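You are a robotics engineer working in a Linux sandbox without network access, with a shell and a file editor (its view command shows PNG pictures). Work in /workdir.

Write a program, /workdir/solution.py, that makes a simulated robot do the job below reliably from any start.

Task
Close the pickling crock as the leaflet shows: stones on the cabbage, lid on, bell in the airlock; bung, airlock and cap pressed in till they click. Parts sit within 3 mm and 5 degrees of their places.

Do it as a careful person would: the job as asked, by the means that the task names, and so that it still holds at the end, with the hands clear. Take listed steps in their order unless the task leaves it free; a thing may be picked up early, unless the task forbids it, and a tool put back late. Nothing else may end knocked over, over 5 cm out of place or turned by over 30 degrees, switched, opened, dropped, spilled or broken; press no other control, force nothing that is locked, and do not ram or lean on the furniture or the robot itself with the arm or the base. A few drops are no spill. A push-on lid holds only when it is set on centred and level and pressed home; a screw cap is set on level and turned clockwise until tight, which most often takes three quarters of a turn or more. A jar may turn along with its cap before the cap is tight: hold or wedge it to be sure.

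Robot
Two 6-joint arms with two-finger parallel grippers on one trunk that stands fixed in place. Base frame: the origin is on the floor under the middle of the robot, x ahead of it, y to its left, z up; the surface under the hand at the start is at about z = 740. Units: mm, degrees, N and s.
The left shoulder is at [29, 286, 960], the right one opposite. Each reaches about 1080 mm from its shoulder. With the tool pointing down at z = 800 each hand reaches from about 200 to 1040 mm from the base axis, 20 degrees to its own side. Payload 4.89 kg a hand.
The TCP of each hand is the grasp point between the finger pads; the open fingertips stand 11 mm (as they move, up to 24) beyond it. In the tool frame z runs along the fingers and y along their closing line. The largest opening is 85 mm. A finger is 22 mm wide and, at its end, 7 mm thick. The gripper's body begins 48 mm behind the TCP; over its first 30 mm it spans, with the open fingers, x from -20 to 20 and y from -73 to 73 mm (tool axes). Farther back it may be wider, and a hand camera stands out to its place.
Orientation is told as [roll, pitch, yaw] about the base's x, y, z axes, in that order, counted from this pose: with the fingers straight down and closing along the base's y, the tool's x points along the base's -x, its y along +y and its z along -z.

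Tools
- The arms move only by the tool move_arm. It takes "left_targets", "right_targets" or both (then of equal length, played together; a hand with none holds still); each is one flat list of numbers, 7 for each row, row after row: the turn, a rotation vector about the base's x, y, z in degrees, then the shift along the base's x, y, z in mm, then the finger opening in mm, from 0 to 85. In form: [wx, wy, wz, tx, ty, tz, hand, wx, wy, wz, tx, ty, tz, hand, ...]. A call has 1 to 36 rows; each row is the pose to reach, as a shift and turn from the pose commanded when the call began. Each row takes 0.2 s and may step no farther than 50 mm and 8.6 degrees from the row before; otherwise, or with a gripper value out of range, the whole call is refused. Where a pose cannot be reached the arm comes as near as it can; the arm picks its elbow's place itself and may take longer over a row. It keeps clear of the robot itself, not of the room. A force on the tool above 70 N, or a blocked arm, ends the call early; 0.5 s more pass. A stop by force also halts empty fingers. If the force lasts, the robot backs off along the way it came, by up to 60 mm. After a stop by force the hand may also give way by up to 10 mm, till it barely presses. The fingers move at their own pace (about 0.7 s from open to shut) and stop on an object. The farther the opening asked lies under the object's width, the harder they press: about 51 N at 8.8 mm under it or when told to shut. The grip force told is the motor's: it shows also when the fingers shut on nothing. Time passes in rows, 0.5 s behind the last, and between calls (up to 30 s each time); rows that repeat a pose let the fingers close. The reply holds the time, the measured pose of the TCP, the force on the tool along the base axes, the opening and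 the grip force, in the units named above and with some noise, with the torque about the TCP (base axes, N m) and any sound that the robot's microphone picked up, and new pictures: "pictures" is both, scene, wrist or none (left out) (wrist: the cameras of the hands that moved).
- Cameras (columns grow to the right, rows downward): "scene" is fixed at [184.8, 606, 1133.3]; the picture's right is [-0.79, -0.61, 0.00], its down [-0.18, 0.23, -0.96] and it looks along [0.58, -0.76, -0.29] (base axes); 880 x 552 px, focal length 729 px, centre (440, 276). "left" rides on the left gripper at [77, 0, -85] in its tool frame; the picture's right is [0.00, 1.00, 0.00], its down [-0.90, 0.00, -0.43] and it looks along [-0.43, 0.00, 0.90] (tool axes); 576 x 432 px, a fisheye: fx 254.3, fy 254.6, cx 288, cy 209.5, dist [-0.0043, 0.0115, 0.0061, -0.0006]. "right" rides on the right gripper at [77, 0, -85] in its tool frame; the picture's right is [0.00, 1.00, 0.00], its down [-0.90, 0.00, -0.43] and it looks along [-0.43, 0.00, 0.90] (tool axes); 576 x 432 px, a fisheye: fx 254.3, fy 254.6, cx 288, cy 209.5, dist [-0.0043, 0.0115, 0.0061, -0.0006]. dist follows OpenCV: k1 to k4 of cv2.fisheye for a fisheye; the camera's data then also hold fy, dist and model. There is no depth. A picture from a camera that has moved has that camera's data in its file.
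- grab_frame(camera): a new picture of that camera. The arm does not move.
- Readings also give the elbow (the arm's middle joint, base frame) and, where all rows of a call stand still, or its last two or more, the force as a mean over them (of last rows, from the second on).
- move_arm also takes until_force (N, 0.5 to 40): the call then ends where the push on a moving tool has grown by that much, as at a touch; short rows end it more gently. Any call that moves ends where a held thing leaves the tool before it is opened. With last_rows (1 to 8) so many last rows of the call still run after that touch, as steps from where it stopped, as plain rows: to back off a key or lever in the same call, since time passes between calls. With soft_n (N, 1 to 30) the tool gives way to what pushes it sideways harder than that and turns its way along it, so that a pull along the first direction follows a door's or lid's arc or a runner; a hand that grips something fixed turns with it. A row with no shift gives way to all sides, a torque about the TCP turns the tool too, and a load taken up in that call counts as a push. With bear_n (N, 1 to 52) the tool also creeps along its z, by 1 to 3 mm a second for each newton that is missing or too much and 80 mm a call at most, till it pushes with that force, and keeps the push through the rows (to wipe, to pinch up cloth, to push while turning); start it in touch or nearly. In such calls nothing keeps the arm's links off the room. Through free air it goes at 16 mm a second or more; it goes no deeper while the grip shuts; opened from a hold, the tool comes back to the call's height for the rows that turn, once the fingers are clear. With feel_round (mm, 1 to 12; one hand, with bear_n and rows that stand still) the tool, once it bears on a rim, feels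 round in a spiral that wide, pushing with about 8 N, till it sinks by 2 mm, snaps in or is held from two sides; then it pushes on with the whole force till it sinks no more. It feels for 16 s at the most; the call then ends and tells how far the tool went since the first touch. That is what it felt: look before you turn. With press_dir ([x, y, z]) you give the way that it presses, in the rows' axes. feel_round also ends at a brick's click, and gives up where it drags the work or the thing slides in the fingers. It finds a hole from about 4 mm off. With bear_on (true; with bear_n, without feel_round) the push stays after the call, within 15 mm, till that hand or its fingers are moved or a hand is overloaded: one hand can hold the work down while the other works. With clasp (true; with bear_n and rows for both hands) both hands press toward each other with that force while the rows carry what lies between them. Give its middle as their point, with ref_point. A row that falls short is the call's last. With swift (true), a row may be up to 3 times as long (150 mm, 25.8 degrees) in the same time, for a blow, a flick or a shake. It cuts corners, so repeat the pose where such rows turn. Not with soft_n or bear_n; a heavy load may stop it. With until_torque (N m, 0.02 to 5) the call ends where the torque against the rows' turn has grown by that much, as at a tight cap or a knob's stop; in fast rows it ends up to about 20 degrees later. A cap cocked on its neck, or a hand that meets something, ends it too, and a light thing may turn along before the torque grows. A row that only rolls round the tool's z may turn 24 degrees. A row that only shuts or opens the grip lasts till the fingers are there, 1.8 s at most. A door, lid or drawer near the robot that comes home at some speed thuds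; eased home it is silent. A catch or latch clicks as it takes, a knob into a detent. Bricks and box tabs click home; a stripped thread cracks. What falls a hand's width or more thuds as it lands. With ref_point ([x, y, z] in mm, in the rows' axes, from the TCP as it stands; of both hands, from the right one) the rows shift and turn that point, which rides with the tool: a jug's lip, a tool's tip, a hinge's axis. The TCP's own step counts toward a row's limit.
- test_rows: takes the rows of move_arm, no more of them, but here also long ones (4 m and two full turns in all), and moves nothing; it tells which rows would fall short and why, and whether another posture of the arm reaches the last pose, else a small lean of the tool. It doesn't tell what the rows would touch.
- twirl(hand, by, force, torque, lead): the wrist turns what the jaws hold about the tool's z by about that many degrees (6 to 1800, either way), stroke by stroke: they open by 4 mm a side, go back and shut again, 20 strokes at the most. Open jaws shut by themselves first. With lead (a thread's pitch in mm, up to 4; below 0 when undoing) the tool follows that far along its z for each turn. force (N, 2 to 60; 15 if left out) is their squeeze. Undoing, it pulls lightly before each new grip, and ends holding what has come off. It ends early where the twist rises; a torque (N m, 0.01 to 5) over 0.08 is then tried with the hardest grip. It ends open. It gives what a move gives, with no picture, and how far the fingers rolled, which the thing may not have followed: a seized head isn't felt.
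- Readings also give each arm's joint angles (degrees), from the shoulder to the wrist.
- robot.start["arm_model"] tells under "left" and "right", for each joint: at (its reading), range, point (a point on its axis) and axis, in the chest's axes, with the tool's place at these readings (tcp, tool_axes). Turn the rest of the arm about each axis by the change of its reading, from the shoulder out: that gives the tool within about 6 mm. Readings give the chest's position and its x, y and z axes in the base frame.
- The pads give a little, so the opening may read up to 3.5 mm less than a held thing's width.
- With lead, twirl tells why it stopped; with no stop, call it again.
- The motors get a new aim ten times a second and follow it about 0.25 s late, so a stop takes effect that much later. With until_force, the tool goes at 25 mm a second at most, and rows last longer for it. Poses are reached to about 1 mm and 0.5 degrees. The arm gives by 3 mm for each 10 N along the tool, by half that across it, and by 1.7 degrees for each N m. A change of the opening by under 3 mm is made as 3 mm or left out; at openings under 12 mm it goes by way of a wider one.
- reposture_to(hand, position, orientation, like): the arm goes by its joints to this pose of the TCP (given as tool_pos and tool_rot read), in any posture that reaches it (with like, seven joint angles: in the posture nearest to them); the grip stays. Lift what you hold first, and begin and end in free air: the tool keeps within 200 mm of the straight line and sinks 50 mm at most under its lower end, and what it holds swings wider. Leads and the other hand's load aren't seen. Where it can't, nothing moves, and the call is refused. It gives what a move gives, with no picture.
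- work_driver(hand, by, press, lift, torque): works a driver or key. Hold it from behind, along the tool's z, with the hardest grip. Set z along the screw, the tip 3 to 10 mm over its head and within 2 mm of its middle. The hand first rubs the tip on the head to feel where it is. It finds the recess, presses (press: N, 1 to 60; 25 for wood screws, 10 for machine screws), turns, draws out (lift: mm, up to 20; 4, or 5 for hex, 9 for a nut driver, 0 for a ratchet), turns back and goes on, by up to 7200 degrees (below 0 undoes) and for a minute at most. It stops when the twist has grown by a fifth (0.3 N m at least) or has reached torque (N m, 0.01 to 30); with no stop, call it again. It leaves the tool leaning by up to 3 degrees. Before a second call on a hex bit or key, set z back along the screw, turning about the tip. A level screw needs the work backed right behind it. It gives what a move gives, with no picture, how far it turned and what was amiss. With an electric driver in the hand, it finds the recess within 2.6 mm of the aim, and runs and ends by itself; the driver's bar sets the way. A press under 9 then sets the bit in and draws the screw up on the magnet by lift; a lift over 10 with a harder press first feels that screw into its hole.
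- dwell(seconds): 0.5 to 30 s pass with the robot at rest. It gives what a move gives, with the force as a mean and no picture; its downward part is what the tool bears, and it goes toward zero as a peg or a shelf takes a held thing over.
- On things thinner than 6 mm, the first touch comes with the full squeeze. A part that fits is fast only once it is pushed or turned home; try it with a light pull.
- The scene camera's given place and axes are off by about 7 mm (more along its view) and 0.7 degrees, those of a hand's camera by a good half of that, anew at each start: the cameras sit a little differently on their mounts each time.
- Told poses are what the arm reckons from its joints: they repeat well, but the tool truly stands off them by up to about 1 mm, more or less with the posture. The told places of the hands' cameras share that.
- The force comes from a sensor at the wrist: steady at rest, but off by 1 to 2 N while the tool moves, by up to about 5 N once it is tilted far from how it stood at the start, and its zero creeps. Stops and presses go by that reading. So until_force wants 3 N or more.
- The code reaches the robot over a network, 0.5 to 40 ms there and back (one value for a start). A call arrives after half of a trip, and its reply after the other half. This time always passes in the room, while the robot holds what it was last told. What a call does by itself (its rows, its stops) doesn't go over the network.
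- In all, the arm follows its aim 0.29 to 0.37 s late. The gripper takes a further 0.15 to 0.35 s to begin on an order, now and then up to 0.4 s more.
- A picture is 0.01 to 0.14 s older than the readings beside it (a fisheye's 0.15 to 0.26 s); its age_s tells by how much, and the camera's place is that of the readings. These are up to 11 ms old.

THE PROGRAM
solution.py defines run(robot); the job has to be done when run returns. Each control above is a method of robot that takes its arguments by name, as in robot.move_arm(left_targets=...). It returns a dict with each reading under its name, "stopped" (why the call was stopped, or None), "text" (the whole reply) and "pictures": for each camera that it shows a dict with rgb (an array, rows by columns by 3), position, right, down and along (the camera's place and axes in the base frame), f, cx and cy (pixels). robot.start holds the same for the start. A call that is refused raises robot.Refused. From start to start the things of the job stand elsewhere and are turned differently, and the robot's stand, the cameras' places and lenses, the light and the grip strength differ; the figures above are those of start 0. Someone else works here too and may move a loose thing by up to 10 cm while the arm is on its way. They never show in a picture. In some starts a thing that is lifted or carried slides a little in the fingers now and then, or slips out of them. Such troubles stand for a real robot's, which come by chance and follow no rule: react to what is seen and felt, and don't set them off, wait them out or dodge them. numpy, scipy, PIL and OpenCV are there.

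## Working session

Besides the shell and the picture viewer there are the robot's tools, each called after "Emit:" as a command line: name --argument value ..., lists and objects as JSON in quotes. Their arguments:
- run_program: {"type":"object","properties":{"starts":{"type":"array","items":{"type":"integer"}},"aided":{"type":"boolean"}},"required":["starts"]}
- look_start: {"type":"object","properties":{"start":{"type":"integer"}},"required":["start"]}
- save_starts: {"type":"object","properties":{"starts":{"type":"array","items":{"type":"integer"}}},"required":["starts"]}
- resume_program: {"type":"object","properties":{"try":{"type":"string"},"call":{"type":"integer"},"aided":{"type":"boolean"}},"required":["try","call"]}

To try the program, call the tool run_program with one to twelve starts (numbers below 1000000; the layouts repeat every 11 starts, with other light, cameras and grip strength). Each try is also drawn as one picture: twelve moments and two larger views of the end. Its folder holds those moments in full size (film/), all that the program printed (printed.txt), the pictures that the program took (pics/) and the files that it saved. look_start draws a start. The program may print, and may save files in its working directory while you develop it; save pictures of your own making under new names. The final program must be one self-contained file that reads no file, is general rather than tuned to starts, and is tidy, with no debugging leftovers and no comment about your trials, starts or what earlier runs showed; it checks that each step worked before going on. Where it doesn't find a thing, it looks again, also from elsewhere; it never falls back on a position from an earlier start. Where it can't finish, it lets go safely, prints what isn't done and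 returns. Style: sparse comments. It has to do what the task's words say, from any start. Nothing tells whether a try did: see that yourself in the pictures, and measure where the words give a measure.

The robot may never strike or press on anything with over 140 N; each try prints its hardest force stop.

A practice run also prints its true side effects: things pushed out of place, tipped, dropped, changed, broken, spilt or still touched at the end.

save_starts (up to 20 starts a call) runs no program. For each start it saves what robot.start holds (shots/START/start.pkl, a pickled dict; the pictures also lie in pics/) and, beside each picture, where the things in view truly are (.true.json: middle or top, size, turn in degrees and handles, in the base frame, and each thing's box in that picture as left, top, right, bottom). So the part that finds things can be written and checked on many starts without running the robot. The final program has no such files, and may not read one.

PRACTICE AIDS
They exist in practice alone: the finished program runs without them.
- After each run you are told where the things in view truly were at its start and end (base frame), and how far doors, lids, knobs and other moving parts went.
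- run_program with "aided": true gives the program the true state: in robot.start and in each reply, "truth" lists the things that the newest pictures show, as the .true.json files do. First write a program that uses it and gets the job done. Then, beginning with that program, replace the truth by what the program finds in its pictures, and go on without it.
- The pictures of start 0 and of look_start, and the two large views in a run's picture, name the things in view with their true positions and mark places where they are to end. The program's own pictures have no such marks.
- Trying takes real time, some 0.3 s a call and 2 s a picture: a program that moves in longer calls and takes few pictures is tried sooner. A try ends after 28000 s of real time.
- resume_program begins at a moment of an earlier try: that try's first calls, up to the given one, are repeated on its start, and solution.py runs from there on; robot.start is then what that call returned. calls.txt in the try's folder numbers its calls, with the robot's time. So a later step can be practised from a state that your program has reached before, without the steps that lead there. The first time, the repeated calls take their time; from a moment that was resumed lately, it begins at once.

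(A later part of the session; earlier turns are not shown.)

```bash
cd /workdir; cat src/a_shapes.py src/b_vision.py
```

```text
"""Closes the pickling crock: stones, lid, bung, airlock, bell and cap, in the leaflet's order.

Things are found by colour in the hand cameras and measured by fitting their outlines to the
pictures' edges. Poses are 4x4 matrices in the base frame; units are mm, degrees and N.
"""
from dataclasses import dataclass
from functools import lru_cache

import cv2
import numpy as np
from numpy.linalg import inv, norm
from scipy.spatial.transform import Rotation

TABLE = 740.0
SEEN = 0.45     # the agreement of edges from which a thing counts as seen
UP = np.array([0.0, 0.0, 1.0])
FINGERS_DOWN = np.diag([-1.0, 1.0, -1.0])


class Retry(Exception):
    """A step went wrong in a way that a new look and a new try can mend."""


class GiveUp(Exception):
    """The job can't be finished."""


# ---------------------------------------------------------------- geometry

def unit(v):
    return v / (norm(v, axis=-1, keepdims=True) + 1e-12)


def wrap(angle):
    return (angle + 180.0) % 360.0 - 180.0


def heading(v):
    return np.degrees(np.arctan2(v[1], v[0]))


def frame(axes=np.eye(3), origin=(0, 0, 0)):
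    pose = np.eye(4)
    pose[:3, :3], pose[:3, 3] = axes, origin
    return pose


def shift(v):
    return frame(origin=v)


def raised(pose, dz):
    return shift(dz * UP) @ pose


def turn(rotvec, about=(0, 0, 0)):
    axes = Rotation.from_rotvec(np.array(rotvec, float), degrees=True).as_matrix()
    return frame(axes, about - axes @ np.array(about, float))


def spin(angle):
    return turn([0, 0, angle])


def apply(pose, points):
    return np.asarray(points, float) @ pose[:3, :3].T + pose[:3, 3]


def turn_between(a, b):
    return Rotation.from_matrix(b[:3, :3] @ a[:3, :3].T).as_rotvec(degrees=True)


def swing(a, b):
    """The least turn, as a rotation vector, that takes direction a to direction b."""
    axis = np.cross(a, b)
    return unit(axis) * np.degrees(np.arctan2(norm(axis), a @ b))


def tool_pose(position, angles):
    return frame(Rotation.from_euler('xyz', angles, degrees=True).as_matrix() @ FINGERS_DOWN, position)


def tool_angles(pose):
    return Rotation.from_matrix(pose[:3, :3] @ FINGERS_DOWN).as_euler('xyz', degrees=True)


def aimed(point, in_tool, yaw, lean):
    """The tool pose that has a point at given tool coordinates; lean > 0 tips the fingers ahead."""
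    return tool_pose(point, [0, -lean, yaw]) @ shift(-np.array(in_tool, float))


def ring(radius, z, count=48):
    a = np.arange(count) * 2 * np.pi / count
    return np.c_[radius * np.cos(a), radius * np.sin(a), np.full(count, float(z))]


def lathe(*profile):
    return np.vstack([ring(radius, z) for radius, z in profile])


def box(xs, ys, zs):
    return np.array([[x, y, z] for x in xs for y in ys for z in zs], float)


def half_disc(radius, cut, height):
    a = np.linspace(np.arcsin(cut / radius), np.pi - np.arcsin(cut / radius), 25)
    return np.vstack([np.c_[radius * np.cos(a), radius * np.sin(a), np.full(25, z)] for z in (0.0, height)])


# ---------------------------------------------------------------- colours

def redness(c):
    return 6 * (c[..., 0] - c[..., 1]) / (c.sum(-1) + 30)


def warmth(c):
    return 4 * (c[..., 0] - c[..., 2]) / (c.sum(-1) + 30)


def whiteness(c):
    return 2.5 * np.log(c.min(-1).clip(0) + 15)


def glassiness(c):
    return np.stack([whiteness(c), -4 * redness(c)])


def stoniness(c):
    return np.stack([redness(c), -darkness(c)])


def darkness(c):
    return -2.5 * np.log(c.mean(-1).clip(0) + 15)


def hue_chroma(c):
    total = c.sum(-1) + 30
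    red, yellow = (c[..., 0] - c[..., 1]) / total, (c[..., 1] - c[..., 2]) / total
    return np.degrees(np.arctan2(yellow, red)), np.hypot(red, yellow)


def within(x, low, high, soft):
    return np.clip(np.minimum(x - low, high - x) / soft + 1, 0, 1)


# ---------------------------------------------------------------- the things

@dataclass(eq=False)
class Kind:
    """A shape of convex parts; its origin is in the middle of its foot and z is its axis."""
    name: str
    parts: list
    tint: object                # grows across the outline, from outside in
    colours: list               # ranges of hue and chroma; none for a white thing
    face: float                 # height of the face that shows most from above
    hole: tuple = None          # radius and height of its mouth, and how vague that edge is
    stripe: tuple = None        # radius, low and high edge of a dark line round it
    plain: bool = True          # of one colour all over
    round: bool = True
    lying: float = 0            # height of the axis when it lies on its side, if it can
    pinch: tuple = (0, 0, 0)    # where the pads hold it upright
    floor: float = 0            # the height on it that the fingertips stay above
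    width: float = 0
    seat: float = 0             # height of its foot over the table in the closed crock
    entry: float = 0            # height of the mouth that it goes into
    clicks: bool = False

    def __post_init__(self):
        self.points = np.vstack(self.parts)
        self.middle = (self.points.min(0) + self.points.max(0)) / 2
        self.height = self.points[:, 2].max()
        self.radius = norm((self.points - self.middle)[:, :2], axis=1).max()


CROCK = Kind('crock', [lathe((83.5, 1), (88.2, 112.8), (85.9, 115))], whiteness,
             [(72, 110, 0.05, 0.3), (8, 28, 0.11, 0.26)], 114,
             hole=(77.2, 113.7, 1.7), plain=False)
HOLDER = Kind('holder', [box((-35, 35), (-35, 35), (0, 28))], redness, [(22, 40, 0.1, 0.24)], 26,
              hole=(6, 28, 0.7), round=False)
STONE = Kind('stone', [half_disc(72.4, 2.8, 16), box((-18, 18), (26, 38.5), (16, 33.5))], stoniness,
             [(6, 29, 0.09, 0.26)], 15, round=False,
             pinch=(0, 32.3, 27), floor=17, width=14, seat=68, entry=115)
LID = Kind('lid', [lathe((88.3, 8.3), (88.3, 18.3)), lathe((23, 18), (23, 38)), lathe((72, 0), (74, 8))],
           warmth, [(42, 66, 0.09, 0.24)], 18, hole=(13, 37.3, 1),
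           pinch=(0, 0, 30), floor=19, width=46, seat=107, entry=115)
BUNG = Kind('bung', [lathe((17, 14.5), (17, 25)), lathe((9.8, 0), (12, 14))], redness,
            [(16, 42, 0.19, 0.5)], 23, hole=(5.4, 24, 1),
            pinch=(0, 0, 21), floor=14, width=34, seat=131, entry=145, clicks=True)
AIRLOCK = Kind('airlock', [lathe((18.1, 22.6), (18.1, 84.6)), lathe((3, 0), (4, 5), (4, 23))], glassiness,
               [], 70, stripe=(18, 51.1, 52.7), plain=False, lying=18, pinch=(0, 0, 66), floor=55, width=36, seat=133.6, entry=156, clicks=True)
BELL = Kind('bell', [lathe((12.2, 0), (12.2, 49), (9.7, 52))], whiteness, [], 46, lying=12,
            pinch=(0, 0, 46), floor=38.5, width=24, seat=160, entry=218)
CAP = Kind('cap', [lathe((20.7, 0), (21.6, 9), (21.6, 12))], redness, [(-10, 10, 0.24, 0.8)], 10,
           pinch=(0, 0, 8), floor=0, width=43, seat=210, entry=218, clicks=True)
LID_TOP = LID.seat + LID.face


@dataclass(eq=False)
class Thing:
    kind: Kind
    pose: np.ndarray = None
    clicked: bool = False
    done: bool = False

    @property
    def middle(self):
        return apply(self.pose, self.kind.middle)

    @property
    def parts(self):
        return [apply(self.pose, part) for part in self.kind.parts]

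    @property
    def foot(self):
        return apply(self.pose, self.kind.points)[:, 2].min()

    @property
    def top(self):
        return apply(self.pose, self.kind.points)[:, 2].max()

    @property
    def tilt(self):
        return np.degrees(np.arccos(np.clip(self.pose[2, 2], -1, 1)))


def resting(kind, tilt, place, yaw=0):
    """The pose, upright (tilt 0), lying (90) or upside down (180), with its middle over a place."""
    pose = spin(yaw) @ turn([0, tilt, 0]) @ shift(-kind.middle)
    return shift(place) @ raised(pose, -apply(pose, kind.points)[:, 2].min())


# ---------------------------------------------------------------- the hand

CAMERA_MOUNT = frame(np.array([[0, 1, 0], [-0.902, 0, -0.4317], [-0.4317, 0, 0.902]]).T, [77, 0, -85])
PAD_HALF = 11.0


def fingertip(opening):
    """How far the fingertips stand beyond the TCP."""
    return np.sqrt(57.5 ** 2 - (opening / 2 - 5.7) ** 2) - 33


def hand_boxes(opening):
    """Fingers, links and body as the low and high corners of boxes in the tool frame."""
    tip, half = fingertip(opening), opening / 2
    finger = [(PAD_HALF, half, half + 8, tip - 38, tip), (PAD_HALF, half, half + 15, tip - 38, tip - 17),
              (14, half, half + 22, tip - 40, tip - 28), (18, half + 2, half + 33, tip - 58, tip - 38),
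              (20, half / 2 + 5, max(half + 33, 66), -95, tip - 56)]
    boxes = [[[-x, min(s * a, s * b), back], [x, max(s * a, s * b), front]]
             for s in (1, -1) for x, a, b, back, front in finger]
    return np.array(boxes + [[[-30, -38, -140], [30, 38, -62]]])


@lru_cache(maxsize=64)
def hand_points(opening):
    """A cloud that fills the hand with its camera and its cable box."""
    extras = [[[40, -22, -125], [100, 22, -68]], [[-58, -40, -200], [45, 40, -85]]]
    clouds = []
    for low, high in list(hand_boxes(opening)) + extras:
        step = 8 if high[2] > -40 else 16
        clouds.append(box(*[np.linspace(a, b, int((b - a) / step) + 2) for a, b in zip(low, high)]))
    return np.vstack(clouds)


# ---------------------------------------------------------------- seeing

class View:
    """A picture of a hand's fisheye camera."""

    def __init__(self, arm, picture):
        self.arm, self.tool, self.opening = arm, arm.tool, arm.opening
        self.raw = cv2.GaussianBlur(np.asarray(picture['rgb'], np.float32), (0, 0), 0.7)
        self.focal = np.array([picture['f'], picture['fy']])
        self.centre = np.array([picture['cx'], picture['cy']])
        self.dist = picture['dist']

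    @property
    def pose(self):
        return self.tool @ self.arm.mount

    @property
    def eye(self):
        return self.pose[:3, 3]

    def project(self, points):
        pose, k = self.pose, self.dist
        q = (points - pose[:3, 3]) @ pose[:3, :3]
        r = np.hypot(q[..., 0], q[..., 1]) + 1e-9
        angle = np.arctan2(r, q[..., 2])
        a2 = angle * angle
        scale = angle * (1 + a2 * (k[0] + a2 * (k[1] + a2 * (k[2] + a2 * k[3])))) / r
        return q[..., :2] * scale[..., None] * self.focal + self.centre

    def colours(self, pixels, how=cv2.INTER_LINEAR):
        pixels = pixels.astype(np.float32)
        return cv2.remap(self.raw, pixels[..., 0], pixels[..., 1], how) * self.arm.balance

    def sees(self, points, margin=1.5):
        """Which points lie in the picture and aren't behind the hand."""
        pixels = self.project(points)
        inside = (norm(pixels - self.centre, axis=1) < 272) & (pixels[:, 1] > 4) & (pixels[:, 1] < len(self.raw) - 5)
        eye, boxes = self.arm.mount[:3, 3], hand_boxes(self.opening)
        ray = (apply(inv(self.tool), points) - eye)[:, None] + 1e-9
        a, b = (boxes[:, 0] - margin - eye) / ray, (boxes[:, 1] + margin - eye) / ray
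        enter, leave = np.minimum(a, b).max(-1), np.maximum(a, b).min(-1)
        return inside & ~((enter < leave) & (enter < 1) & (leave > 0)).any(1)


def cone(vertices, eye):
    """The outline of a convex body as seen from the eye: its corners and its sides' outward normals."""
    rays = vertices - eye
    ahead = unit(unit(rays).mean(0))
    across = unit(np.cross(ahead, [0.31, 0.93, 0.17]))
    flat = rays @ np.c_[across, np.cross(ahead, across)] / np.maximum(rays @ ahead, 1)[:, None]
    corners = vertices[cv2.convexHull((100 * flat).astype(np.float32), returnPoints=False)[:, 0]]
    normals = unit(np.cross(np.roll(corners, -1, 0) - corners, corners - eye))
    return corners, normals * np.sign((normals * (corners - corners.mean(0))).sum())


def beyond(points, eye, normals):
    """How far points lie outside a cone of sight."""
    return ((points - eye) @ normals.T).max(1)


def trace(bodies, eye, step):
    """Points and outward normals on the outline of a group of convex bodies."""
    cones = [cone(body, eye) for body in bodies]
    points, normals = [], []
    for i, (corners, sides) in enumerate(cones):
        edges = np.roll(corners, -1, 0) - corners
        run = np.r_[0, np.cumsum(norm(np.cross(edges, unit(corners - eye)), axis=1))]
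        at = np.arange(step / 2, run[-1], step)
        k = np.searchsorted(run, at) - 1
        spots = corners[k] + edges[k] * ((at - run[k]) / np.diff(run)[k])[:, None]
        keep = np.ones(len(spots), bool)
        for _, other in cones[:i] + cones[i + 1:]:
            keep &= beyond(spots, eye, other) > 0.8
        points.append(spots[keep])
        normals.append(sides[k][keep])
    return np.vstack(points), np.vstack(normals)


def outlines(thing, eye):
    """A thing's edges as seen from the eye: points, outward normals, tint and vagueness in mm."""
    kind, axis = thing.kind, thing.pose[:3, 2]
    yield *trace(thing.parts, eye, np.clip(kind.radius / 12, 1.6, 4.5)), kind.tint, 0.5
    if kind.hole and axis @ unit(eye - apply(thing.pose, [0, 0, kind.hole[1]])) > 0.3:
        radius, z, vague = kind.hole
        yield *trace([apply(thing.pose, ring(radius, z))], eye, np.clip(radius / 5, 1.8, 7)), darkness, vague
    if kind.stripe:
        radius, low, high = kind.stripe
        sides = ring(1, 0) @ thing.pose[:3, :3].T
        for z, sign in ((low, -1), (high, 1)):
            points = apply(thing.pose, ring(radius, z))
            rays = unit(eye - points)
            normals = unit(np.cross(np.cross(axis, sides), rays))
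            near = (rays * sides).sum(1) > 0.3
            yield points[near], (sign * np.sign(normals @ axis)[:, None] * normals)[near], darkness, 0.5


def in_sight(view, thing, points, blockers):
    """Which points of a thing the view shows."""
    eye, keep = view.eye, view.sees(points)
    for other in blockers:
        if other.kind is CROCK and norm((other.middle - thing.middle)[:2]) < CROCK.radius:
            mouth = cone(apply(other.pose, ring(*CROCK.hole[:2])), eye)[1]
            keep &= (points[:, 2] > other.top) | (beyond(points, eye, mouth) < -3)
        elif norm(other.middle - eye) < norm(thing.middle - eye):
            for part in other.parts:
                keep &= beyond(points, eye, cone(part, eye)[1]) > 4
    return keep


def nearest_edges(view, points, normals, tint, vague, reach):
    """For each outline point: the offset of the picture's edge, its weight, and its gradient.

    Offsets are counted in tolerances, which cover a pixel and the edge's own vagueness.
    """
    pixels = view.project(points)
    slopes = np.stack([view.project(points + 0.1 * axis) - pixels for axis in np.eye(3)], -1) / 0.1
    tangent = np.einsum('nij,nj->ni', slopes, np.cross(normals, unit(points - view.eye)))
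    outward = unit(tangent[:, ::-1] * [1, -1])
    outward *= np.sign(np.einsum('ni,nij,nj->n', outward, slopes, normals))[:, None]
    gradient = np.einsum('ni,nij->nj', outward, slopes)
    tolerance = np.hypot(1.1, vague * norm(gradient, axis=1))
    reach = np.ceil(reach + np.median(tolerance) - 1.3)
    steps = np.arange(-reach - 2, reach + 2.01, 0.5)
    profile = view.colours(pixels[:, None] + steps[:, None] * outward[:, None], cv2.INTER_CUBIC)
    change = norm(profile[:, 4:-2] - profile[:, 2:-4], axis=-1)
    level = tint(profile).reshape(-1, *profile.shape[:2])
    strength = change * np.clip(level[..., :-6] - level[..., 6:], 0, 1).max(0)
    peak = (change[:, 1:-1] >= change[:, :-2]) & (change[:, 1:-1] >= change[:, 2:])
    strength, steps = strength[:, 1:-1] * peak, steps[4:-4]
    row, k = np.arange(len(points)), (np.sqrt(strength) * (1 - 0.6 * (steps / reach) ** 2)).argmax(1)
    a, b, c = change[row, k], change[row, k + 1], change[row, k + 2]
    offset = steps[k] + 0.25 * np.clip((a - c) / (a - 2 * b + c - 1e-6), -1, 1)
    return offset / tolerance, np.clip(strength[row, k] / 2 - 0.2, 0, 1), gradient / tolerance[:, None]


def match(view, thing, reach, blockers=()):
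    """Points on the thing's visible edges, their offsets, weights and gradients."""
    found = [(np.zeros((0, 3)), np.zeros(0), np.zeros(0), np.zeros((0, 3)))]
    for points, normals, tint, vague in outlines(thing, view.eye):
        keep = in_sight(view, thing, points, blockers) if len(points) else np.zeros(0, bool)
        if keep.any():
            found.append((points[keep], *nearest_edges(view, points[keep], normals[keep], tint, vague, reach)))
    return [np.concatenate(column) for column in zip(*found)]


def robust(offset, weight, reach):
    return weight / (1 + (offset / max(reach / 4.5, 0.55)) ** 2) ** 2


def motion_rows(points, gradient, centre, axes):
    """How the edges move with shifts along and turns (degrees) about the axes through a centre."""
    return np.c_[gradient @ axes, np.radians(np.cross(points - centre, gradient) @ axes)]


def colour_share(thing, views, blockers):
    """The share of the thing's inside that shows its colour."""
    shares = [np.zeros(0)]
    for view in views:
        rim = trace(thing.parts[:1], view.eye, thing.kind.radius / 6)[0]
        points = np.vstack([rim.mean(0) + scale * (rim - rim.mean(0)) for scale in (0.55, 0.8)])
        points = points[in_sight(view, thing, points, blockers)]
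        if len(points):
            hue, chroma = hue_chroma(view.colours(view.project(points)[None])[0])
            low, high, faint, _ = thing.kind.colours[0] if thing.kind.colours else (0, 0, 0, 0)
            shares.append((low - 12 < hue) & (hue < high + 12) & (chroma > 0.55 * faint) if faint else chroma < 0.09)
    return np.concatenate(shares).sum() / max(sum(map(len, shares)), 1)


def agreement(thing, views, blockers=()):
    """The share of the thing's visible edges that the pictures bear out."""
    found = [match(view, thing, 2.5, blockers) for view in views]
    good = sum((weight * (abs(offset) < 1)).sum() for _, offset, weight, _ in found)
    coloured = min(colour_share(thing, views, blockers) / 0.7, 1) if thing.kind.plain else 1
    return coloured * good / max(sum(len(offset) for _, offset, _, _ in found), 30)


def fit(thing, views, spread, reach=8.0, axes=np.eye(3), centre=None, blockers=()):
    """The thing moved onto the pictures' edges, and their agreement.

    spread tells how far it may well be off: three shifts and three turns, along and about the axes.
    """
    fitted = Thing(thing.kind, thing.pose)
    centre = thing.middle if centre is None else centre
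    stiffness = np.diag(1 / np.maximum(spread, 1e-3) ** 2)
    total = np.zeros(6)
    for span in np.geomspace(reach, 2.5, 6).tolist() + [2.5]:
        normal, right = stiffness.copy(), -stiffness @ total
        for view in views:
            points, offset, weight, gradient = match(view, fitted, span, blockers)
            rows = motion_rows(points, gradient, centre + axes @ total[:3], axes)
            weighted = rows.T * robust(offset, weight, span) * 40 / max(len(points), 40)
            normal += weighted @ rows
            right += weighted @ offset
        total += np.linalg.solve(normal, right)
        fitted.pose = shift(axes @ total[:3]) @ turn(axes @ total[3:], centre) @ thing.pose
    return fitted, agreement(fitted, views, blockers)


def sliding(thing):
    """The spread of a thing that rests on a level surface."""
    turns = not thing.kind.round or 45 < thing.tilt < 135
    return np.array([20, 20, 0, 0, 0, 20 * turns])


def calibrate(arm, views, things):
    """Refines where the camera sits on the hand, along with the places of the things it saw."""
    stiffness = 1 / np.r_[[5.0] * 3, [0.7] * 3, np.tile([30.0] * 3, len(things))] ** 2
    total = np.zeros(len(stiffness))
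    for reach in (18, 14, 10, 7, 5, 4, 3, 2.5, 2.5, 2.5):
        normal, right = np.diag(stiffness), -stiffness * total
        for view in views:
            for i, thing in enumerate(things):
                points, offset, weight, gradient = match(view, thing, reach)
                if (weight * (abs(offset) < reach / 2.5)).sum() < 0.45 * len(offset) and reach < 8:
                    continue
                rows = np.zeros((len(points), len(total)))
                rows[:, :6] = -motion_rows(points, gradient, view.eye, view.pose[:3, :3])
                rows[:, 6 + 3 * i:9 + 3 * i] = motion_rows(points, gradient, thing.middle, np.eye(3))[:, [0, 1, 5]]
                weighted = rows.T * robust(offset, weight, reach)
                normal += weighted @ rows
                right += weighted @ offset
        step = np.linalg.solve(normal, right)
        total += step
        arm.mount = arm.mount @ shift(step[:3]) @ turn(step[3:6])
        for thing, (x, y, yaw) in zip(things, step[6:].reshape(-1, 3)):
            thing.pose = shift([x, y, 0]) @ turn([0, 0, yaw], thing.middle) @ thing.pose


class Plan:
    """A grid over the work area, as seen from above."""
    CELL = 2.5
    CORNER = np.array([100.0, -1000.0])
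    SHAPE = (480, 800)

    @classmethod
    def cells(cls, points):
        return np.clip(np.rint((points[..., :2] - cls.CORNER) / cls.CELL).astype(int), 0, np.array(cls.SHAPE) - 1)

    @classmethod
    def points(cls, z, stride=1):
        index = np.stack(np.meshgrid(*[np.arange(0, n, stride) for n in cls.SHAPE], indexing='ij'), -1)
        return np.dstack([cls.CORNER + (index + (stride - 1) / 2) * cls.CELL, np.full(index.shape[:2], z)])

    @classmethod
    def enlarge(cls, coarse):
        return cv2.resize(coarse.astype(np.float32), cls.SHAPE[::-1], interpolation=cv2.INTER_LINEAR)

    @staticmethod
    def disc(radius):
        size = 2 * int(round(radius / Plan.CELL)) + 1
        return cv2.getStructuringElement(cv2.MORPH_ELLIPSE, (size, size))


def from_above(view, z):
    """The picture laid on a level plane, and how well it shows each cell."""
    coarse = Plan.points(z, 4)
    pixels = Plan.enlarge(view.project(coarse))
    seen = view.sees(coarse.reshape(-1, 3), 4).reshape(coarse.shape[:2])
    distance = norm(coarse - view.eye, axis=-1)
    weight = seen * (distance < 850) * (np.clip(view.eye[2] - z, 0, None) / distance) ** 3 * (400 / distance) ** 2
    return view.colours(pixels), Plan.enlarge(weight)


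def table_colour(views):
    samples = []
    for view in views:
        picture, weight = from_above(view, TABLE)
        samples.append(picture[::4, ::4][weight[::4, ::4] > 0.4 * weight.max()])
    return np.median(np.vstack(samples), 0)


def likeness(kind, picture):
    """How much each cell has the kind's colour; with no kind, that of the bare table."""
    hue, chroma = hue_chroma(picture)
    if kind and kind.colours:
        return np.max([within(hue, a, b, 7) * within(chroma, c, d, 0.04) for a, b, c, d in kind.colours], 0)
    if kind is None:
        return within(chroma, 0, 0.045, 0.03) * within(picture.mean(-1), 40, 225, 25)
    light = picture.min(-1).clip(0, 255)
    around = Plan.enlarge(cv2.medianBlur(light[2::4, 2::4].astype(np.uint8), 11))
    return np.clip(np.log((light + 15) / (around + 15)) / 0.2, 0, 1) * within(chroma, 0, 0.08, 0.04)


def evidence(kind, views, z):
    total, weights = np.zeros(Plan.SHAPE, np.float32), np.full(Plan.SHAPE, 0.003, np.float32)
    for view in views:
        picture, weight = from_above(view, z)
        total += weight * likeness(kind, picture)
        weights += weight
    return total / weights


def footprint(kind, pose):
    """Kernels that average over a thing's plan and over a band around it."""
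    size = int(norm(kind.points - kind.middle, axis=1).max() / Plan.CELL) + 8
    mask = np.zeros((2 * size + 1, 2 * size + 1), np.uint8)
    for part in [ring(76, 0)] if kind is CROCK else kind.parts:
        cells = np.rint(apply(pose, part)[:, 1::-1] / Plan.CELL + size).astype(np.int32)
        cv2.fillConvexPoly(mask, cv2.convexHull(cells), 1)
    band = cv2.dilate(mask, Plan.disc(16)) - cv2.dilate(mask, Plan.disc(4))
    return [(kernel / kernel.sum()).astype(np.float32) for kernel in (mask, band)]


def guesses(kind, views, tilt, level, allowed, count):
    """The resting poses whose plans best fit the colours, each with its score."""
    height = {0: kind.face, 90: kind.lying, 180: 0.7 * kind.height}[tilt]
    colour = evidence(kind, views, TABLE + level + height)
    yaws = [0] if kind.round and tilt != 90 else np.arange(0, 360, 15)
    best, best_yaw = np.full(Plan.SHAPE, -1, np.float32), np.zeros(Plan.SHAPE)
    for yaw in yaws:
        inside, band = footprint(kind, resting(kind, tilt, [0, 0, 0], yaw))
        score = cv2.filter2D(colour, -1, inside - 0.8 * band)
        best_yaw[score > best] = yaw
        best = np.maximum(best, score)
    best *= allowed
    found = []
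    while len(found) < count and best.max() > 0.2:
        i, j = np.unravel_index(best.argmax(), Plan.SHAPE)
        place = np.r_[Plan.CORNER + Plan.CELL * np.array([i, j]), TABLE + level]
        found.append((Thing(kind, resting(kind, tilt, place, best_yaw[i, j])), best[i, j]))
        cv2.circle(best, (int(j), int(i)), int(max(kind.radius, 30) / Plan.CELL), 0, -1)
    return found


def best_views(thing, views, count):
    def worth(view):
        return view.sees(apply(thing.pose, thing.kind.points)).mean() ** 3 / norm(thing.middle - view.eye)
    return sorted(views, key=worth, reverse=True)[:count]


def search(kind, views, rests, others):
    """The likeliest thing of a kind in the pictures, given its rests (tilt, level, allowed cells)."""
    best, best_score = None, 0.0
    tall = [other for other in others if other.kind is CROCK]
    for tilt, level, allowed in rests:
        for guess, colour in guesses(kind, views, tilt, level, allowed, 3):
            chosen = best_views(guess, views, 2)
            for yaw in (0, 180) if tilt == 90 else (0,):
                start = Thing(kind, turn([0, 0, yaw], guess.middle) @ guess.pose)
                reach = np.clip(2500 / norm(start.middle - chosen[0].eye), 6, 16)
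                thing, agree = fit(start, chosen, sliding(start), reach, blockers=tall)
                score = agree + 0.3 * colour - 0.06 * (tilt == 180)
                if agree > SEEN + 0.1 and score > best_score:
                    best, best_score = thing, score
    return best
```

```bash
cd /workdir; cat src/c_arm.py src/z_dev.py build.sh
```

```text
# ---------------------------------------------------------------- moving

class Heights:
    """How high the things stand over each cell, grown by margins."""

    def __init__(self, things):
        self.maps = {0: np.full(Plan.SHAPE, TABLE, np.float32)}
        for part in sorted((part for thing in things for part in thing.parts), key=lambda p: p[:, 2].max()):
            cells = Plan.cells(part)[:, ::-1].astype(np.int32)
            cv2.fillConvexPoly(self.maps[0], cv2.convexHull(cells), float(part[:, 2].max()))

    def gap(self, points, margin):
        """The least height of points over whatever stands within a margin of them."""
        if margin not in self.maps:
            self.maps[margin] = cv2.dilate(self.maps[0], Plan.disc(margin))
        i, j = Plan.cells(points).T
        return (points[:, 2] - self.maps[margin][i, j]).min()


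class Arm:
    def __init__(self, robot, name, readings):
        self.robot, self.name, self.readings = robot, name, readings
        self.mount, self.balance = CAMERA_MOUNT, np.ones(3, np.float32)
        self.grip = 85.0
        self.load = self.hold = None
        self.heard = ''
        model = readings['arm_model'][name]
        joints = np.array(model['point']) + readings['chest position']
        across, ahead = np.array(model['axis'][1]), np.array(model['axis'][5])
        self.base = joints[0]
        self.length = sum(norm(np.cross(joints[b] - joints[a], across)) for a, b in ((1, 3), (3, 4)))
        self.offset = (joints[5] - joints[0]) @ across
        self.wrist = abs((joints[6] - joints[5]) @ ahead)
        self.stem = (np.array(model['tcp']) - model['point'][5]) @ np.array(model['tool_axes'][2])
        self.side = np.sign(self.base[1])
        self.home = tool_pose([self.base[0] + 430, self.base[1] + 60 * self.side, TABLE + 320], [0, 0, 0])

    def read(self, what):
        return self.readings[f'{self.name}_{what}']

    @property
    def tool(self):
        return tool_pose(self.read('tool_pos'), self.read('tool_rot'))

    @property
    def opening(self):
        return float(self.read('opening'))

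    @property
    def force(self):
        return np.array(self.read('contact_force'))

    def bearing(self, point):
        return heading(point[:2] - self.base[:2])

    def posture(self, pose):
        """How strained a tool pose is, and points under the wrist and forearm; None out of reach."""
        along = pose[:3, 2]
        wrist = pose[:3, 3] - self.stem * along
        out = wrist - self.base
        if norm(out[:2]) < 260:
            return None
        azimuth = np.arctan2(out[1], out[0]) - np.arcsin(self.offset / norm(out[:2]))
        across = np.array([-np.sin(azimuth), np.cos(azimuth), 0])
        ahead = unit(np.cross(along, across))
        knuckle = wrist - self.wrist * ahead
        forearm = knuckle - self.offset * across
        slack = self.length - norm(forearm - self.base)
        roll = abs(np.degrees(np.arctan2(-pose[:3, 1] @ ahead, -pose[:3, 0] @ ahead)))
        if not 8 < slack < 520 or roll > 165 or abs(along @ across) > 0.88:
            return None
        strain = max(0, 45 - slack) / 15 + (roll / 90) ** 2 + 2 * (along @ across) ** 2
        links = np.array([wrist, knuckle, (knuckle + forearm) / 2, forearm])
        return strain, (links[:, None] + np.vstack([ring(62, -30, 10), ring(30, -62, 6)])).reshape(-1, 3)

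    def in_reach(self, pose):
        """The pose, drawn toward the middle of the arm's range as far as needed."""
        inward = unit((self.base - pose[:3, 3]) * [1, 1, 0])
        if norm((self.base - pose[:3, 3])[:2]) < 550:
            inward = -inward
        for distance in range(0, 300, 8):
            if self.posture(shift(distance * inward) @ pose):
                return shift(distance * inward) @ pose
        return pose

    def body(self, pose, cloud):
        posture = self.posture(pose)
        return np.vstack([apply(pose, cloud), posture[1]]) if posture else apply(pose, cloud)

    def command(self, rows, **options):
        rows = [float(x) for row in rows for x in (*row, np.clip(self.grip, 0, 85))]
        self.readings = self.robot.move_arm(**{f'{self.name}_targets': rows}, **options)
        self.heard += str(self.readings.get('heard') or '')
        if self.load:
            self.load.pose = self.tool @ self.hold
        return self.readings['stopped']

    def follow(self, poses, **options):
        """Moves through poses that lie a row apart, and tells why it stopped, if it did."""
        while poses:
            start, rows = self.tool, []
            for pose in poses[:34]:
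                rotation = turn_between(start, pose)
                if norm(rotation) > 150:
                    break
                rows.append(np.r_[rotation, (pose - start)[:3, 3]])
            poses = poses[len(rows):]
            stopped = self.command(rows + rows[-1:], **options)
            if stopped:
                return stopped
        return None

    def straight(self, goal, step=20.0, **options):
        start = self.tool
        way, rotation = (goal - start)[:3, 3], turn_between(start, goal)
        count = int(max(norm(way) / step, norm(rotation) / 6)) + 1
        return self.follow([shift(way * s) @ turn(rotation * s, start[:3, 3]) @ start
                            for s in np.arange(1, count + 1) / count], **options)

    def nudge(self, way):
        return self.command([np.r_[0, 0, 0, way]] * 3)

        self.grip = opening
        self.command([np.zeros(6)] * 3)

    def travel(self, goal, heights):
        """Goes to a pose over everything on the way; a load stays low where it can."""
        cloud = hand_points(max(self.opening, self.grip))
        if self.load:
            cloud = np.vstack([cloud, apply(self.hold, self.load.kind.points)])
        ends = []
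        for pose in (self.tool, goal):
            angles, bearing = tool_angles(pose), self.bearing(pose[:3, 3]) + 10 * self.side
            ends.append(np.r_[pose[:3, 3], angles[:2], bearing + wrap(angles[2] - bearing)])
        span = ends[1] - ends[0]
        count = int(max(norm(span[:2]) / 20, norm(span[3:]) / 6)) + 2
        way = np.linspace(ends[0], ends[1], count)
        clear, level = (18, 30) if self.load else (25, 75)
        for spot in way:
            for _ in range(2):
                body = self.body(tool_pose(spot[:3], spot[3:]), cloud)
                need = spot[2] + max(clear - heights.gap(body, 35), TABLE + level - body[:, 2].min())
                spot[2] = need if self.load else max(need, spot[2])
                spot[:3] = self.in_reach(tool_pose(spot[:3], spot[3:]))[:3, 3]
        apart = abs(np.arange(count)[:, None] - np.arange(count)) * max(norm(span[:2]) / count, 5)
        way[:, 2] = (np.r_[ends[0][2], way[1:-1, 2], ends[1][2]].clip(way[:, 2]) - 1.5 * apart).max(1)
        way = np.vstack([ends[0], way, ends[1]])
        steps = np.diff(way, axis=0)
        pace = np.maximum(norm(steps[:, :3], axis=1) / (32 if self.load else 44), norm(steps[:, 3:], axis=1) / 6.5)
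        run = np.r_[0, np.cumsum(pace + 1e-6)]
        speeds = np.ones(int(np.ceil(run[-1])) + 1)
        speeds[[0, -1]] = 0.5
        marks = np.cumsum(speeds) / speeds.sum() * run[-1]
        rows = np.array([np.interp(marks, run, column) for column in way.T]).T
        return self.follow([tool_pose(row[:3], row[3:]) for row in rows])

    def lower(self, depth, force, aside=(0, 0), slow=7.0):
        """Goes down till a touch, slowly over the last part; tells whether it touched."""
        fast = max(depth - slow, 0)
        marks = np.r_[np.linspace(0, fast, int(np.ceil(fast / 3.5)) + 1)[1:], np.arange(fast + 1, depth + 1, 1.0)]
        start = self.tool
        return self.follow([shift([*aside, -z]) @ start for z in marks], until_force=force)

    def look(self):
        return View(self, self.robot.grab_frame(camera=self.name)['pictures'][self.name])



# ---- development shim
import pickle as _pk, time as _time, traceback as _tb, sys as _sys
_NAMES = {'crock': 'pickling crock', 'stone': 'pickling stone', 'lid': 'oak lid', 'bung': 'bored bung', 'airlock': 'airlock', 'bell': 'float bell', 'cap': 'airlock cap', 'holder': 'airlock holder'}
_S = {'truth': [], 'clock': 0, 'n': 0, 'tr': {}}
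def _say(*a): print('%3d %5.1f' % (_S['n'], _S['clock']), *a)
class _Rec:
    def __init__(s, robot):
        s.r = robot; s.start = robot.start; s.Refused = robot.Refused; s.log = []
    def __getattr__(s, name):
        def call(**kw):
            r = getattr(s.r, name)(**kw); _S['n'] += 1
            s.log.append((name, kw, {k: ({c: dict(p, rgb=None) for c, p in v.items()} if k == 'pictures' else v) for k, v in r.items()}))
            _S['clock'] = r.get('clock', _S['clock'])
            if name == 'grab_frame': _S['truth'] = r.get('truth') or []
            if name == 'move_arm':
                odd = [l for l in r['text'].split('\n') if not l.startswith(('clock', 'left_', 'right_', 'chest', 'left j', 'right j', 'stopped'))]
                st = r['stopped']
                if odd or (st and 'as was asked' not in st): _say('   !!', (st or '')[:200], [o[:160] for o in odd])
            return r
        return call
def _err(thing):
    if thing.pose is None: return 'none'
    T = [t for t in _S['truth'] if t['name'] == _NAMES[thing.kind.name]]
    s = '%s %s t%.1f' % (thing.kind.name, thing.middle.round(1).tolist(), thing.tilt)
    if T:
        t = min(T, key=lambda t: norm(thing.middle - t['centre']))
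        s += ' err %s T%s' % ((thing.middle - t['centre']).round(1).tolist(), t['tilt'])
        if thing.kind is STONE: s += ' dyaw %.1f' % wrap(heading(thing.pose[:3, 0]) - t['yaw'])
    return s
def _trace(owner, name, fmt):
    f = getattr(owner, name)
    def g(*a, **k):
        t = _time.process_time(); r = f(*a, **k)
        m = fmt(r, *a, **k)
        if m: _say(name, m, '(%.1fs)' % (_time.process_time() - t) if _time.process_time() - t > 1.5 else '')
        return r
    setattr(owner, name, staticmethod(g) if isinstance(vars(owner).get(name), staticmethod) else g)
_me = _sys.modules.get(__name__)
_fit = fit
def fit(*a, **k):
    r = _fit(*a, **k); _S.setdefault('q', []).append(round(float(r[1]), 2)); return r
def _q(n=1): return 'q%s' % _S.get('q', [])[-n:]
def _mv(m): return '%s %s cost %.1f open %.0f place %s %s' % (m.arm.name, 'final' if m.final else 'RELAY', m.cost, m.opening, (m.goal @ inv(m.hold))[:3, 3].round().tolist(), tool_angles(m.goal @ inv(m.hold)).round().tolist())
_trace(Job, 'plan', lambda r, s, t: '%s pick %s %s' % (t.kind.name, tool_angles(t.pose @ inv(r.hold)).round().tolist(), _mv(r)))
_trace(Job, 'identify', lambda r, s, t, v, fallen=False: '%s %s q%.2f' % (r, _err(t), agreement(t, best_views(t, v, 2), [s.crock] * (t is not s.crock and s.crock.pose is not None)) if r else 0))
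_trace(Job, 'refresh', lambda r, s, t, *a, **k: '%s %s %s' % (r, _err(t), _q()))
_trace(Job, 'calibrate', lambda r, s, arm, v: '%s %s %s' % (arm.name, (arm.mount - CAMERA_MOUNT)[:3, 3].round(1), turn_between(CAMERA_MOUNT, arm.mount).round(2)))
_trace(Job, 'check_hold', lambda r, s, arm, v: '%s %s w%.1f' % (_err(arm.load), _q(2), arm.opening))
_trace(Job, 'pick', lambda r, s, t, m: 'w%.1f f%.0f F%s' % (m.arm.opening, m.arm.read('finger_force'), m.arm.force))
_trace(Job, 'inspect', lambda r, s, t, arm: '%s off %s' % (r, (t.middle - apply(s.seat_near(t, t.pose), t.kind.middle)).round(1)))
_trace(Job, 'seen_in_seat', lambda r, s, t, v: '%s %s %s' % (r, _err(t), _q()))
_trace(Job, 'press', lambda r, arm, most: '%s F%s z%.1f' % (r, arm.force, arm.tool[2, 3]))
_trace(Arm, 'lower', lambda r, arm, *a, **k: '%s F%s foot-seat %s' % (bool(r), arm.force, '%.1f' % (arm.load.pose[2, 3] - TABLE - arm.load.kind.seat) if arm.load else ''))
_run = run
def run(robot):
    rec = _Rec(robot)
    import io, contextlib
    buf = io.StringIO()
    try:
        with contextlib.redirect_stdout(buf): _run(rec)
    except Exception: _tb.print_exc(file=buf)
    finally:
        if type(robot).__name__ == 'Replay': print(buf.getvalue())
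        else:
            open('log.txt', 'w').write(buf.getvalue())
            print('\n'.join(l for l in buf.getvalue().split('\n') if l and (not l[:3].strip().isdigit() or '!!' in l and 'snap' not in l)))
        if type(robot).__name__ != 'Replay': _pk.dump((dict(robot.start, pictures={}), rec.log), open('rec.pkl', 'wb'))
#!/bin/bash
cd /workdir/src; cat a_shapes.py b_vision.py c_arm.py d_job.py > ../core.py
if [ "$1" = final ]; then cp ../core.py ../solution.py; else cat ../core.py z_dev.py > ../solution.py; fi
python3 -m py_compile ../solution.py
```

```bash
cd /workdir; sed -n 1,330p src/d_job.py
```

```text
# ---------------------------------------------------------------- choosing grasps

@dataclass
class Move:
    """An arm takes a thing, holding it at a pose in the tool frame, and brings it to a goal."""
    cost: float
    arm: Arm
    hold: np.ndarray
    opening: float
    goal: np.ndarray = None
    final: bool = True


def grasps(thing, arm):
    """Ways to pinch a thing: its pose in the tool frame, the width held and a cost."""
    kind, axis = thing.kind, thing.pose[:3, 2]
    if thing.tilt < 45 or thing.tilt > 135:
        upright = thing.tilt < 45
        point = apply(thing.pose, kind.pinch)
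        level = turn(swing(axis, UP if upright else -UP), point) @ thing.pose
        depth = kind.pinch[2] - kind.floor if upright else kind.height - kind.pinch[2]
        leans = (0, 8, 16, 24, 32) if kind is not AIRLOCK else (0, 15, 30)
        if kind.round:
            ways = [(arm.bearing(point) + yaw, kind.width, 0) for yaw in range(-150, 151, 15)]
        else:
            along = heading(level[:3, 0])
            ways = [(along + yaw, 38 if yaw % 180 else kind.width, 3 * (yaw % 180 > 0)) for yaw in (0, 90, 180, 270)]
    else:
        point = apply(thing.pose, [0, 0, 52 if kind is AIRLOCK else 0.6 * kind.height])
        level = turn(swing(axis, unit(axis * [1, 1, 0])), point) @ thing.pose
        depth, leans = kind.lying, (-55, -48, -40, -30, -15, 0, 15, 30, 38)
        ways = [(heading(axis) + yaw, kind.width, 0) for yaw in (0, 180)]
    for yaw, width, cost in ways:
        for lean in leans:
            aside = np.clip(lean / 5, -4, 4)
            sin, cos = abs(np.sin(np.radians(lean))), np.cos(np.radians(lean))
            deepest = min((depth - 1.8 - (PAD_HALF - abs(aside)) * sin) / cos, 14)
            for past, extra in ((deepest, 0), (5.5, 2))[:1 + (deepest > 10)]:
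                tool = aimed(point, [aside, 0, fingertip(width) - past], yaw, lean)
                yield inv(tool) @ level, width, cost + extra + (lean / 22) ** 2 * (thing.tilt < 45)


def stance_cost(arm, tool, cloud, heights, rise):
    """The cost of a hand's pose for reach and for room; None where it can't be taken."""
    low, high = arm.posture(tool), arm.posture(raised(tool, rise))
    if not low or not high:
        return None
    body = np.vstack([apply(tool, cloud), low[1]])
    if heights.gap(body, 0) < 0.5 or low[1][:, 2].min() < TABLE + 25:
        return None
    tight = sum(cost for margin, cost in ((3, 8), (10, 4), (22, 1.5)) if heights.gap(body, margin) < 0.5)
    return max(low[0], high[0]) + tight


def hover_rise(thing, tool, opening):
    """How far over its grasp the hand stands to look, the fingertips clear of the thing."""
    return thing.top + 14 - apply(tool, hand_points(opening))[:, 2].min()


def pickups(thing, arms, heights):
    moves = []
    for arm in arms:
        for hold, width, cost in grasps(thing, arm):
            tool = thing.pose @ inv(hold)
            ways = []
            for play, extra in ((22, 0), (12, 1.5), (7, 4)):
                stance = stance_cost(arm, tool, hand_points(width + play), heights, 50)
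                if stance is not None:
                    ways.append(Move(cost + extra + stance, arm, hold, width + play))
                    if stance < 1.5:
                        break
            moves += sorted(ways, key=lambda move: move.cost)[:1]
    return sorted(moves, key=lambda move: move.cost)


def cheapest(picks, goals, heights, rise):
    """The cheapest pairing of a pickup with a goal; goals are (pose, cost)."""
    best = None
    for pick in picks:
        if best and pick.cost >= best.cost:
            break
        cloud = hand_points(pick.opening)
        for goal, extra in goals:
            tool = goal @ inv(pick.hold)
            if tool[2, 2] > -0.5:
                continue
            stance = stance_cost(pick.arm, tool, cloud, heights, rise)
            if stance is None:
                continue
            cost = pick.cost + extra + stance + 2 * (1 + tool[2, 2]) + 3 * (tool[2, 0] > 0.3) * (extra == 0)
            if not best or cost < best.cost:
                best = Move(cost, pick.arm, pick.hold, pick.opening, goal)
    return best


# ---------------------------------------------------------------- the job

class Job:
    def __init__(self, robot):
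        self.arms = [Arm(robot, name, robot.start) for name in ('left', 'right')]
        self.crock, self.holder, self.lid = Thing(CROCK), Thing(HOLDER), Thing(LID)
        self.stones = [Thing(STONE), Thing(STONE)]
        self.steps = self.stones + [self.lid] + [Thing(kind) for kind in (BUNG, AIRLOCK, BELL, CAP)]
        self.things = [self.crock, self.lid] + self.stones + [self.holder] + self.steps[3:]
        self.table = np.ones(Plan.SHAPE, np.float32)
        self.bare = np.zeros(Plan.SHAPE, np.float32)

    def others(self, *left_out):
        return [thing for thing in self.things if thing.pose is not None and thing not in left_out]

    def nearest_arm(self, place):
        return min(self.arms, key=lambda arm: norm((arm.base - place)[:2]))

    def go(self, arm, goal, *ignored):
        for other in self.arms:
            if other is not arm and norm((other.tool - other.home)[:3, 3]) > 30 and self.in_the_way(other, goal):
                self.go(other, other.home)
        if arm.travel(goal, Heights(self.others(arm.load, *ignored))):
            raise Retry('the way was cut short: ' + str(arm.readings['stopped']))

    @staticmethod
    def in_the_way(arm, goal):
        return (arm.tool[1, 3] - goal[1, 3]) * arm.side < 620

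    # ------------------------------------------------------------ finding

    def overview(self, nearer=False):
        """Pictures of the whole table from both hands."""
        spots = [(640, 130, 15), (560, -160, 15), (760, -30, 22)]
        if nearer:
            spots = [(x, y, 10) for y, xs in ((230, (540, 780)), (-20, (800, 560)), (-290, (560, 780))) for x in xs]
        views = []
        for arm in self.arms:
            for x, y, lean in spots:
                place = [arm.base[0] + x - 40, arm.base[1] + (y - 110 * (arm.side > 0)) * arm.side, TABLE + 330]
                self.go(arm, arm.in_reach(tool_pose(place, [0, -lean, 0])))
                views.append(arm.look())
            if arm is self.arms[0]:
                self.go(arm, arm.home)
        return views

    def map_table(self, views):
        """Keeps which cells are bare table, and which belong to the table at all."""
        self.bare = evidence(None, views, TABLE)
        grey = cv2.morphologyEx((self.bare > 0.5).astype(np.uint8), cv2.MORPH_OPEN, Plan.disc(40))
        outline = max(cv2.findContours(grey, cv2.RETR_EXTERNAL, cv2.CHAIN_APPROX_SIMPLE)[0], key=cv2.contourArea)
        self.table = cv2.fillConvexPoly(np.zeros(Plan.SHAPE, np.float32), cv2.convexHull(outline), 1)

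    def rests(self, thing, fallen):
        """Where and how a thing can rest: tilt, level and the cells allowed."""
        kind, free = thing.kind, self.table.copy()
        for other in self.others(thing):
            if other.foot < TABLE + 10:
                for part in other.parts:
                    cv2.fillConvexPoly(free, cv2.convexHull(Plan.cells(part)[:, ::-1].astype(np.int32)), 0)
        tilts = [90] if kind is AIRLOCK else [0]
        if fallen and kind not in (CROCK, HOLDER):
            tilts = [0, 180] + [90] * (kind.lying > 0)
        rests = [(tilt, 0, free) for tilt in tilts if (kind, tilt) != (AIRLOCK, 0)]

        def around(other, radius):
            return norm(Plan.points(0)[..., :2] - other.middle[:2], axis=-1) < radius
        if kind is AIRLOCK and self.holder.pose is not None:
            rests.append((0, HOLDER.height - 22, around(self.holder, 12)))
        if fallen and thing is self.stones[0]:
            rests.append((0, kind.seat, around(self.crock, 60)))
        elif fallen and self.lid.done:
            rests += [(tilt, LID_TOP, around(self.crock, 88)) for tilt in tilts]
        return rests

    def identify(self, thing, views, fallen=False):
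        found = search(thing.kind, views, self.rests(thing, fallen), self.others(thing))
        if found:
            thing.pose = found.pose
        return found is not None

    def survey(self):
        views = self.overview()
        for arm in self.arms:
            colour = table_colour([view for view in views if view.arm is arm])
            arm.balance = (colour.mean() / colour).astype(np.float32)
        self.map_table(views)
        for thing in self.things[:5]:
            self.identify(thing, views)
        for arm in reversed(self.arms):
            self.calibrate(arm, [view for view in views if view.arm is arm])
        for thing in self.things:
            thing.pose = None
        for thing in self.things:
            self.identify(thing, views)
        for thing in self.things:
            if thing.pose is None and thing is not self.holder:
                self.relocate(thing)

    def calibrate(self, arm, wide_views):
        """Looks at one thing from several sides to learn where the camera sits."""
        marks = [thing for thing in self.others() if thing.kind in (LID, STONE, HOLDER)]
        marks.sort(key=lambda thing: norm((thing.middle - arm.base)[:2]) - 120 * (thing.kind is LID))
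        for mark in marks[:3]:
            views = []
            for yaw, lean, distance in ((-60, 0, 130), (0, 28, 130), (60, 0, 130), (0, 0, 210)):
                pose = aimed(mark.middle, [10, 0, distance], arm.bearing(mark.middle) + yaw, lean)
                pose = arm.in_reach(raised(pose, max(0, 25 - Heights(self.others()).gap(arm.body(pose, hand_points(85)), 35))))
                self.go(arm, pose)
                views.append(arm.look())
            arm.mount = CAMERA_MOUNT
            near = [Thing(thing.kind, thing.pose) for thing in marks if norm(thing.middle - mark.middle) < 450]
            calibrate(arm, views + wide_views, near)
            closest = min(near, key=lambda thing: norm(thing.middle - mark.middle))
            if min(agreement(closest, [view]) for view in views) > 0.6:
                return
        raise GiveUp(f'the {arm.name} camera could not be calibrated')

    def glances(self, thing):
        """Sets of pictures to search in: round the thing's last place, then all over the table."""
        if thing.pose is not None:
            place = np.r_[thing.middle[:2], TABLE + 30]
            arm = self.nearest_arm(place)
            views = []
            for yaw, lean in ((-30, 0), (30, 12)):
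                arm.grip = 85.0
                self.go(arm, arm.in_reach(aimed(place, [25, 0, 270], arm.bearing(place) + yaw, lean)))
                views.append(arm.look())
            yield views
        for nearer in (False, True):
            yield self.overview(nearer)

    def relocate(self, thing):
        if not any(self.identify(thing, views, fallen=True) for views in self.glances(thing)):
            raise GiveUp(f'the {thing.kind.name} was not found')

    def refresh(self, thing, view, reach=10.0):
        """Measures a resting thing anew; False if it isn't where it was."""
        blockers = [view.arm.load] if view.arm.load else []
        if thing.kind is not CROCK and thing.foot < self.crock.top - 20:
            blockers.append(self.crock)
        fitted, agree = fit(thing, [view], sliding(thing), reach, blockers=blockers)
        if norm(fitted.middle - thing.middle) > 3:
            fitted, agree = fit(fitted, [view], sliding(thing), reach, blockers=blockers)
        if agree > SEEN:
            thing.pose = fitted.pose
        return agree > SEEN

    def base(self):
        return self.lid if self.lid.done else self.crock

    def built(self):
        return [thing for thing in self.others() if thing.done or thing is self.crock]

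    def refresh_base(self, view, ignore=0.0):
        """Measures the crock, by its lid once that is on; False if it isn't where it was."""
        base = Thing(self.base().kind, self.base().pose)
        found = self.refresh(base, view)
        if found and norm(base.middle - self.base().middle) > ignore:
            self.move_built(base)
        return found

    def move_built(self, base):
        way = shift((base.middle - self.base().middle) * [1, 1, 0])
        for thing in self.built():
            thing.pose = way @ thing.pose

    def view_crock(self, arm):
        """A picture of the crock from above; it is looked for if it has been moved."""
        for _ in range(3):
            base = self.base()
            top = np.r_[base.middle[:2], max(thing.top for thing in self.built())]
            poses = [aimed(top, [25, 0, 100], arm.bearing(top) - 8, lean) for lean in (0, 10, 20, 30)]
            arm.grip = 85.0
            self.go(arm, next((pose for pose in poses if arm.posture(pose)), arm.in_reach(poses[-1])))
            view = arm.look()
            if self.refresh_base(view):
                return view
            for views in self.glances(base):
                found = search(base.kind, views, [(0, base.kind.seat, self.table)], ())
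                if found:
                    self.move_built(found)
                    break
        raise GiveUp('the crock was not found')

    def seen_in_seat(self, thing, view):
        """Whether a thing shows at or near a seat; it keeps the pose in which it was seen."""
        kind, seats = thing.kind, self.seats(thing)
        spread = [3, 3, 0, 0, 0, 5 * (not kind.round)]
        blockers = [self.crock] * (kind is STONE)
        for starts in [self.seat_near(thing, thing.pose)], seats * (kind is STONE and len(seats) > 1):
            fits = [fit(Thing(kind, seat), [view], spread, 8, blockers=blockers) for seat in starts]
            seen, agree = max(fits, key=lambda each: each[1], default=(None, 0))
            if agree > SEEN + 0.1:
                thing.pose = seen.pose
                return True
        return False

    def sits_well(self, thing):
        seat = self.seat_near(thing, thing.pose)
        limit = 1.7 if thing.kind is LID else 2.5
        return norm(thing.middle - apply(seat, thing.kind.middle)) < limit and norm(turn_between(seat, thing.pose)) < 3.5

    # ------------------------------------------------------------ planning

    def seats(self, thing):
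        """The poses that a thing may have in the closed crock."""
        place = shift(np.r_[self.base().pose[:2, 3], TABLE + thing.kind.seat])
        first = [stone for stone in self.stones[:1] if stone.done]
        if thing is self.stones[1] and first:
            return [place @ spin(heading(first[0].pose[:3, 0]) + 180)]
        return [place @ spin(yaw) for yaw in range(0, 360, 15)]

    def heights_for(self, thing):
        """What the hand has to keep clear of as it takes a thing and as it fits it."""
        built = self.built()
        under = built if thing.foot > TABLE + 40 and thing.kind in (STONE, LID) else []
        fitted = built if thing.kind in (STONE, BELL) else [other for other in built if other.kind in (AIRLOCK, BELL)]
        return Heights(self.others(thing, *under)), Heights(self.others(thing, *fitted))

    def spots(self, thing, heights):
        """Bare places on the table that both arms reach, the handiest first."""
        room = (self.bare > 0.6) & (heights.maps[0] <= TABLE) & (self.table > 0)
        room = cv2.morphologyEx(room.astype(np.uint8), cv2.MORPH_CLOSE, Plan.disc(5))
        room = cv2.distanceTransform(room, cv2.DIST_L2, 3)[2::4, 2::4] * Plan.CELL - thing.kind.radius
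        places = Plan.points(TABLE, 4)
        far = np.max([norm((places - arm.base)[..., :2], axis=-1) for arm in self.arms], 0)
        worth = np.minimum(room, 110) - 0.6 * np.maximum(far - 700, 0) - 0.05 * norm(places - thing.middle, axis=-1)
        worth[(room < 25) | (far > 880)] = -np.inf
        spots = []
        while len(spots) < 3 and np.isfinite(worth.max()):
            spots.append(places[np.unravel_index(worth.argmax(), worth.shape)])
            worth[norm(places - spots[-1], axis=-1) < 90] = -np.inf
        return spots
```

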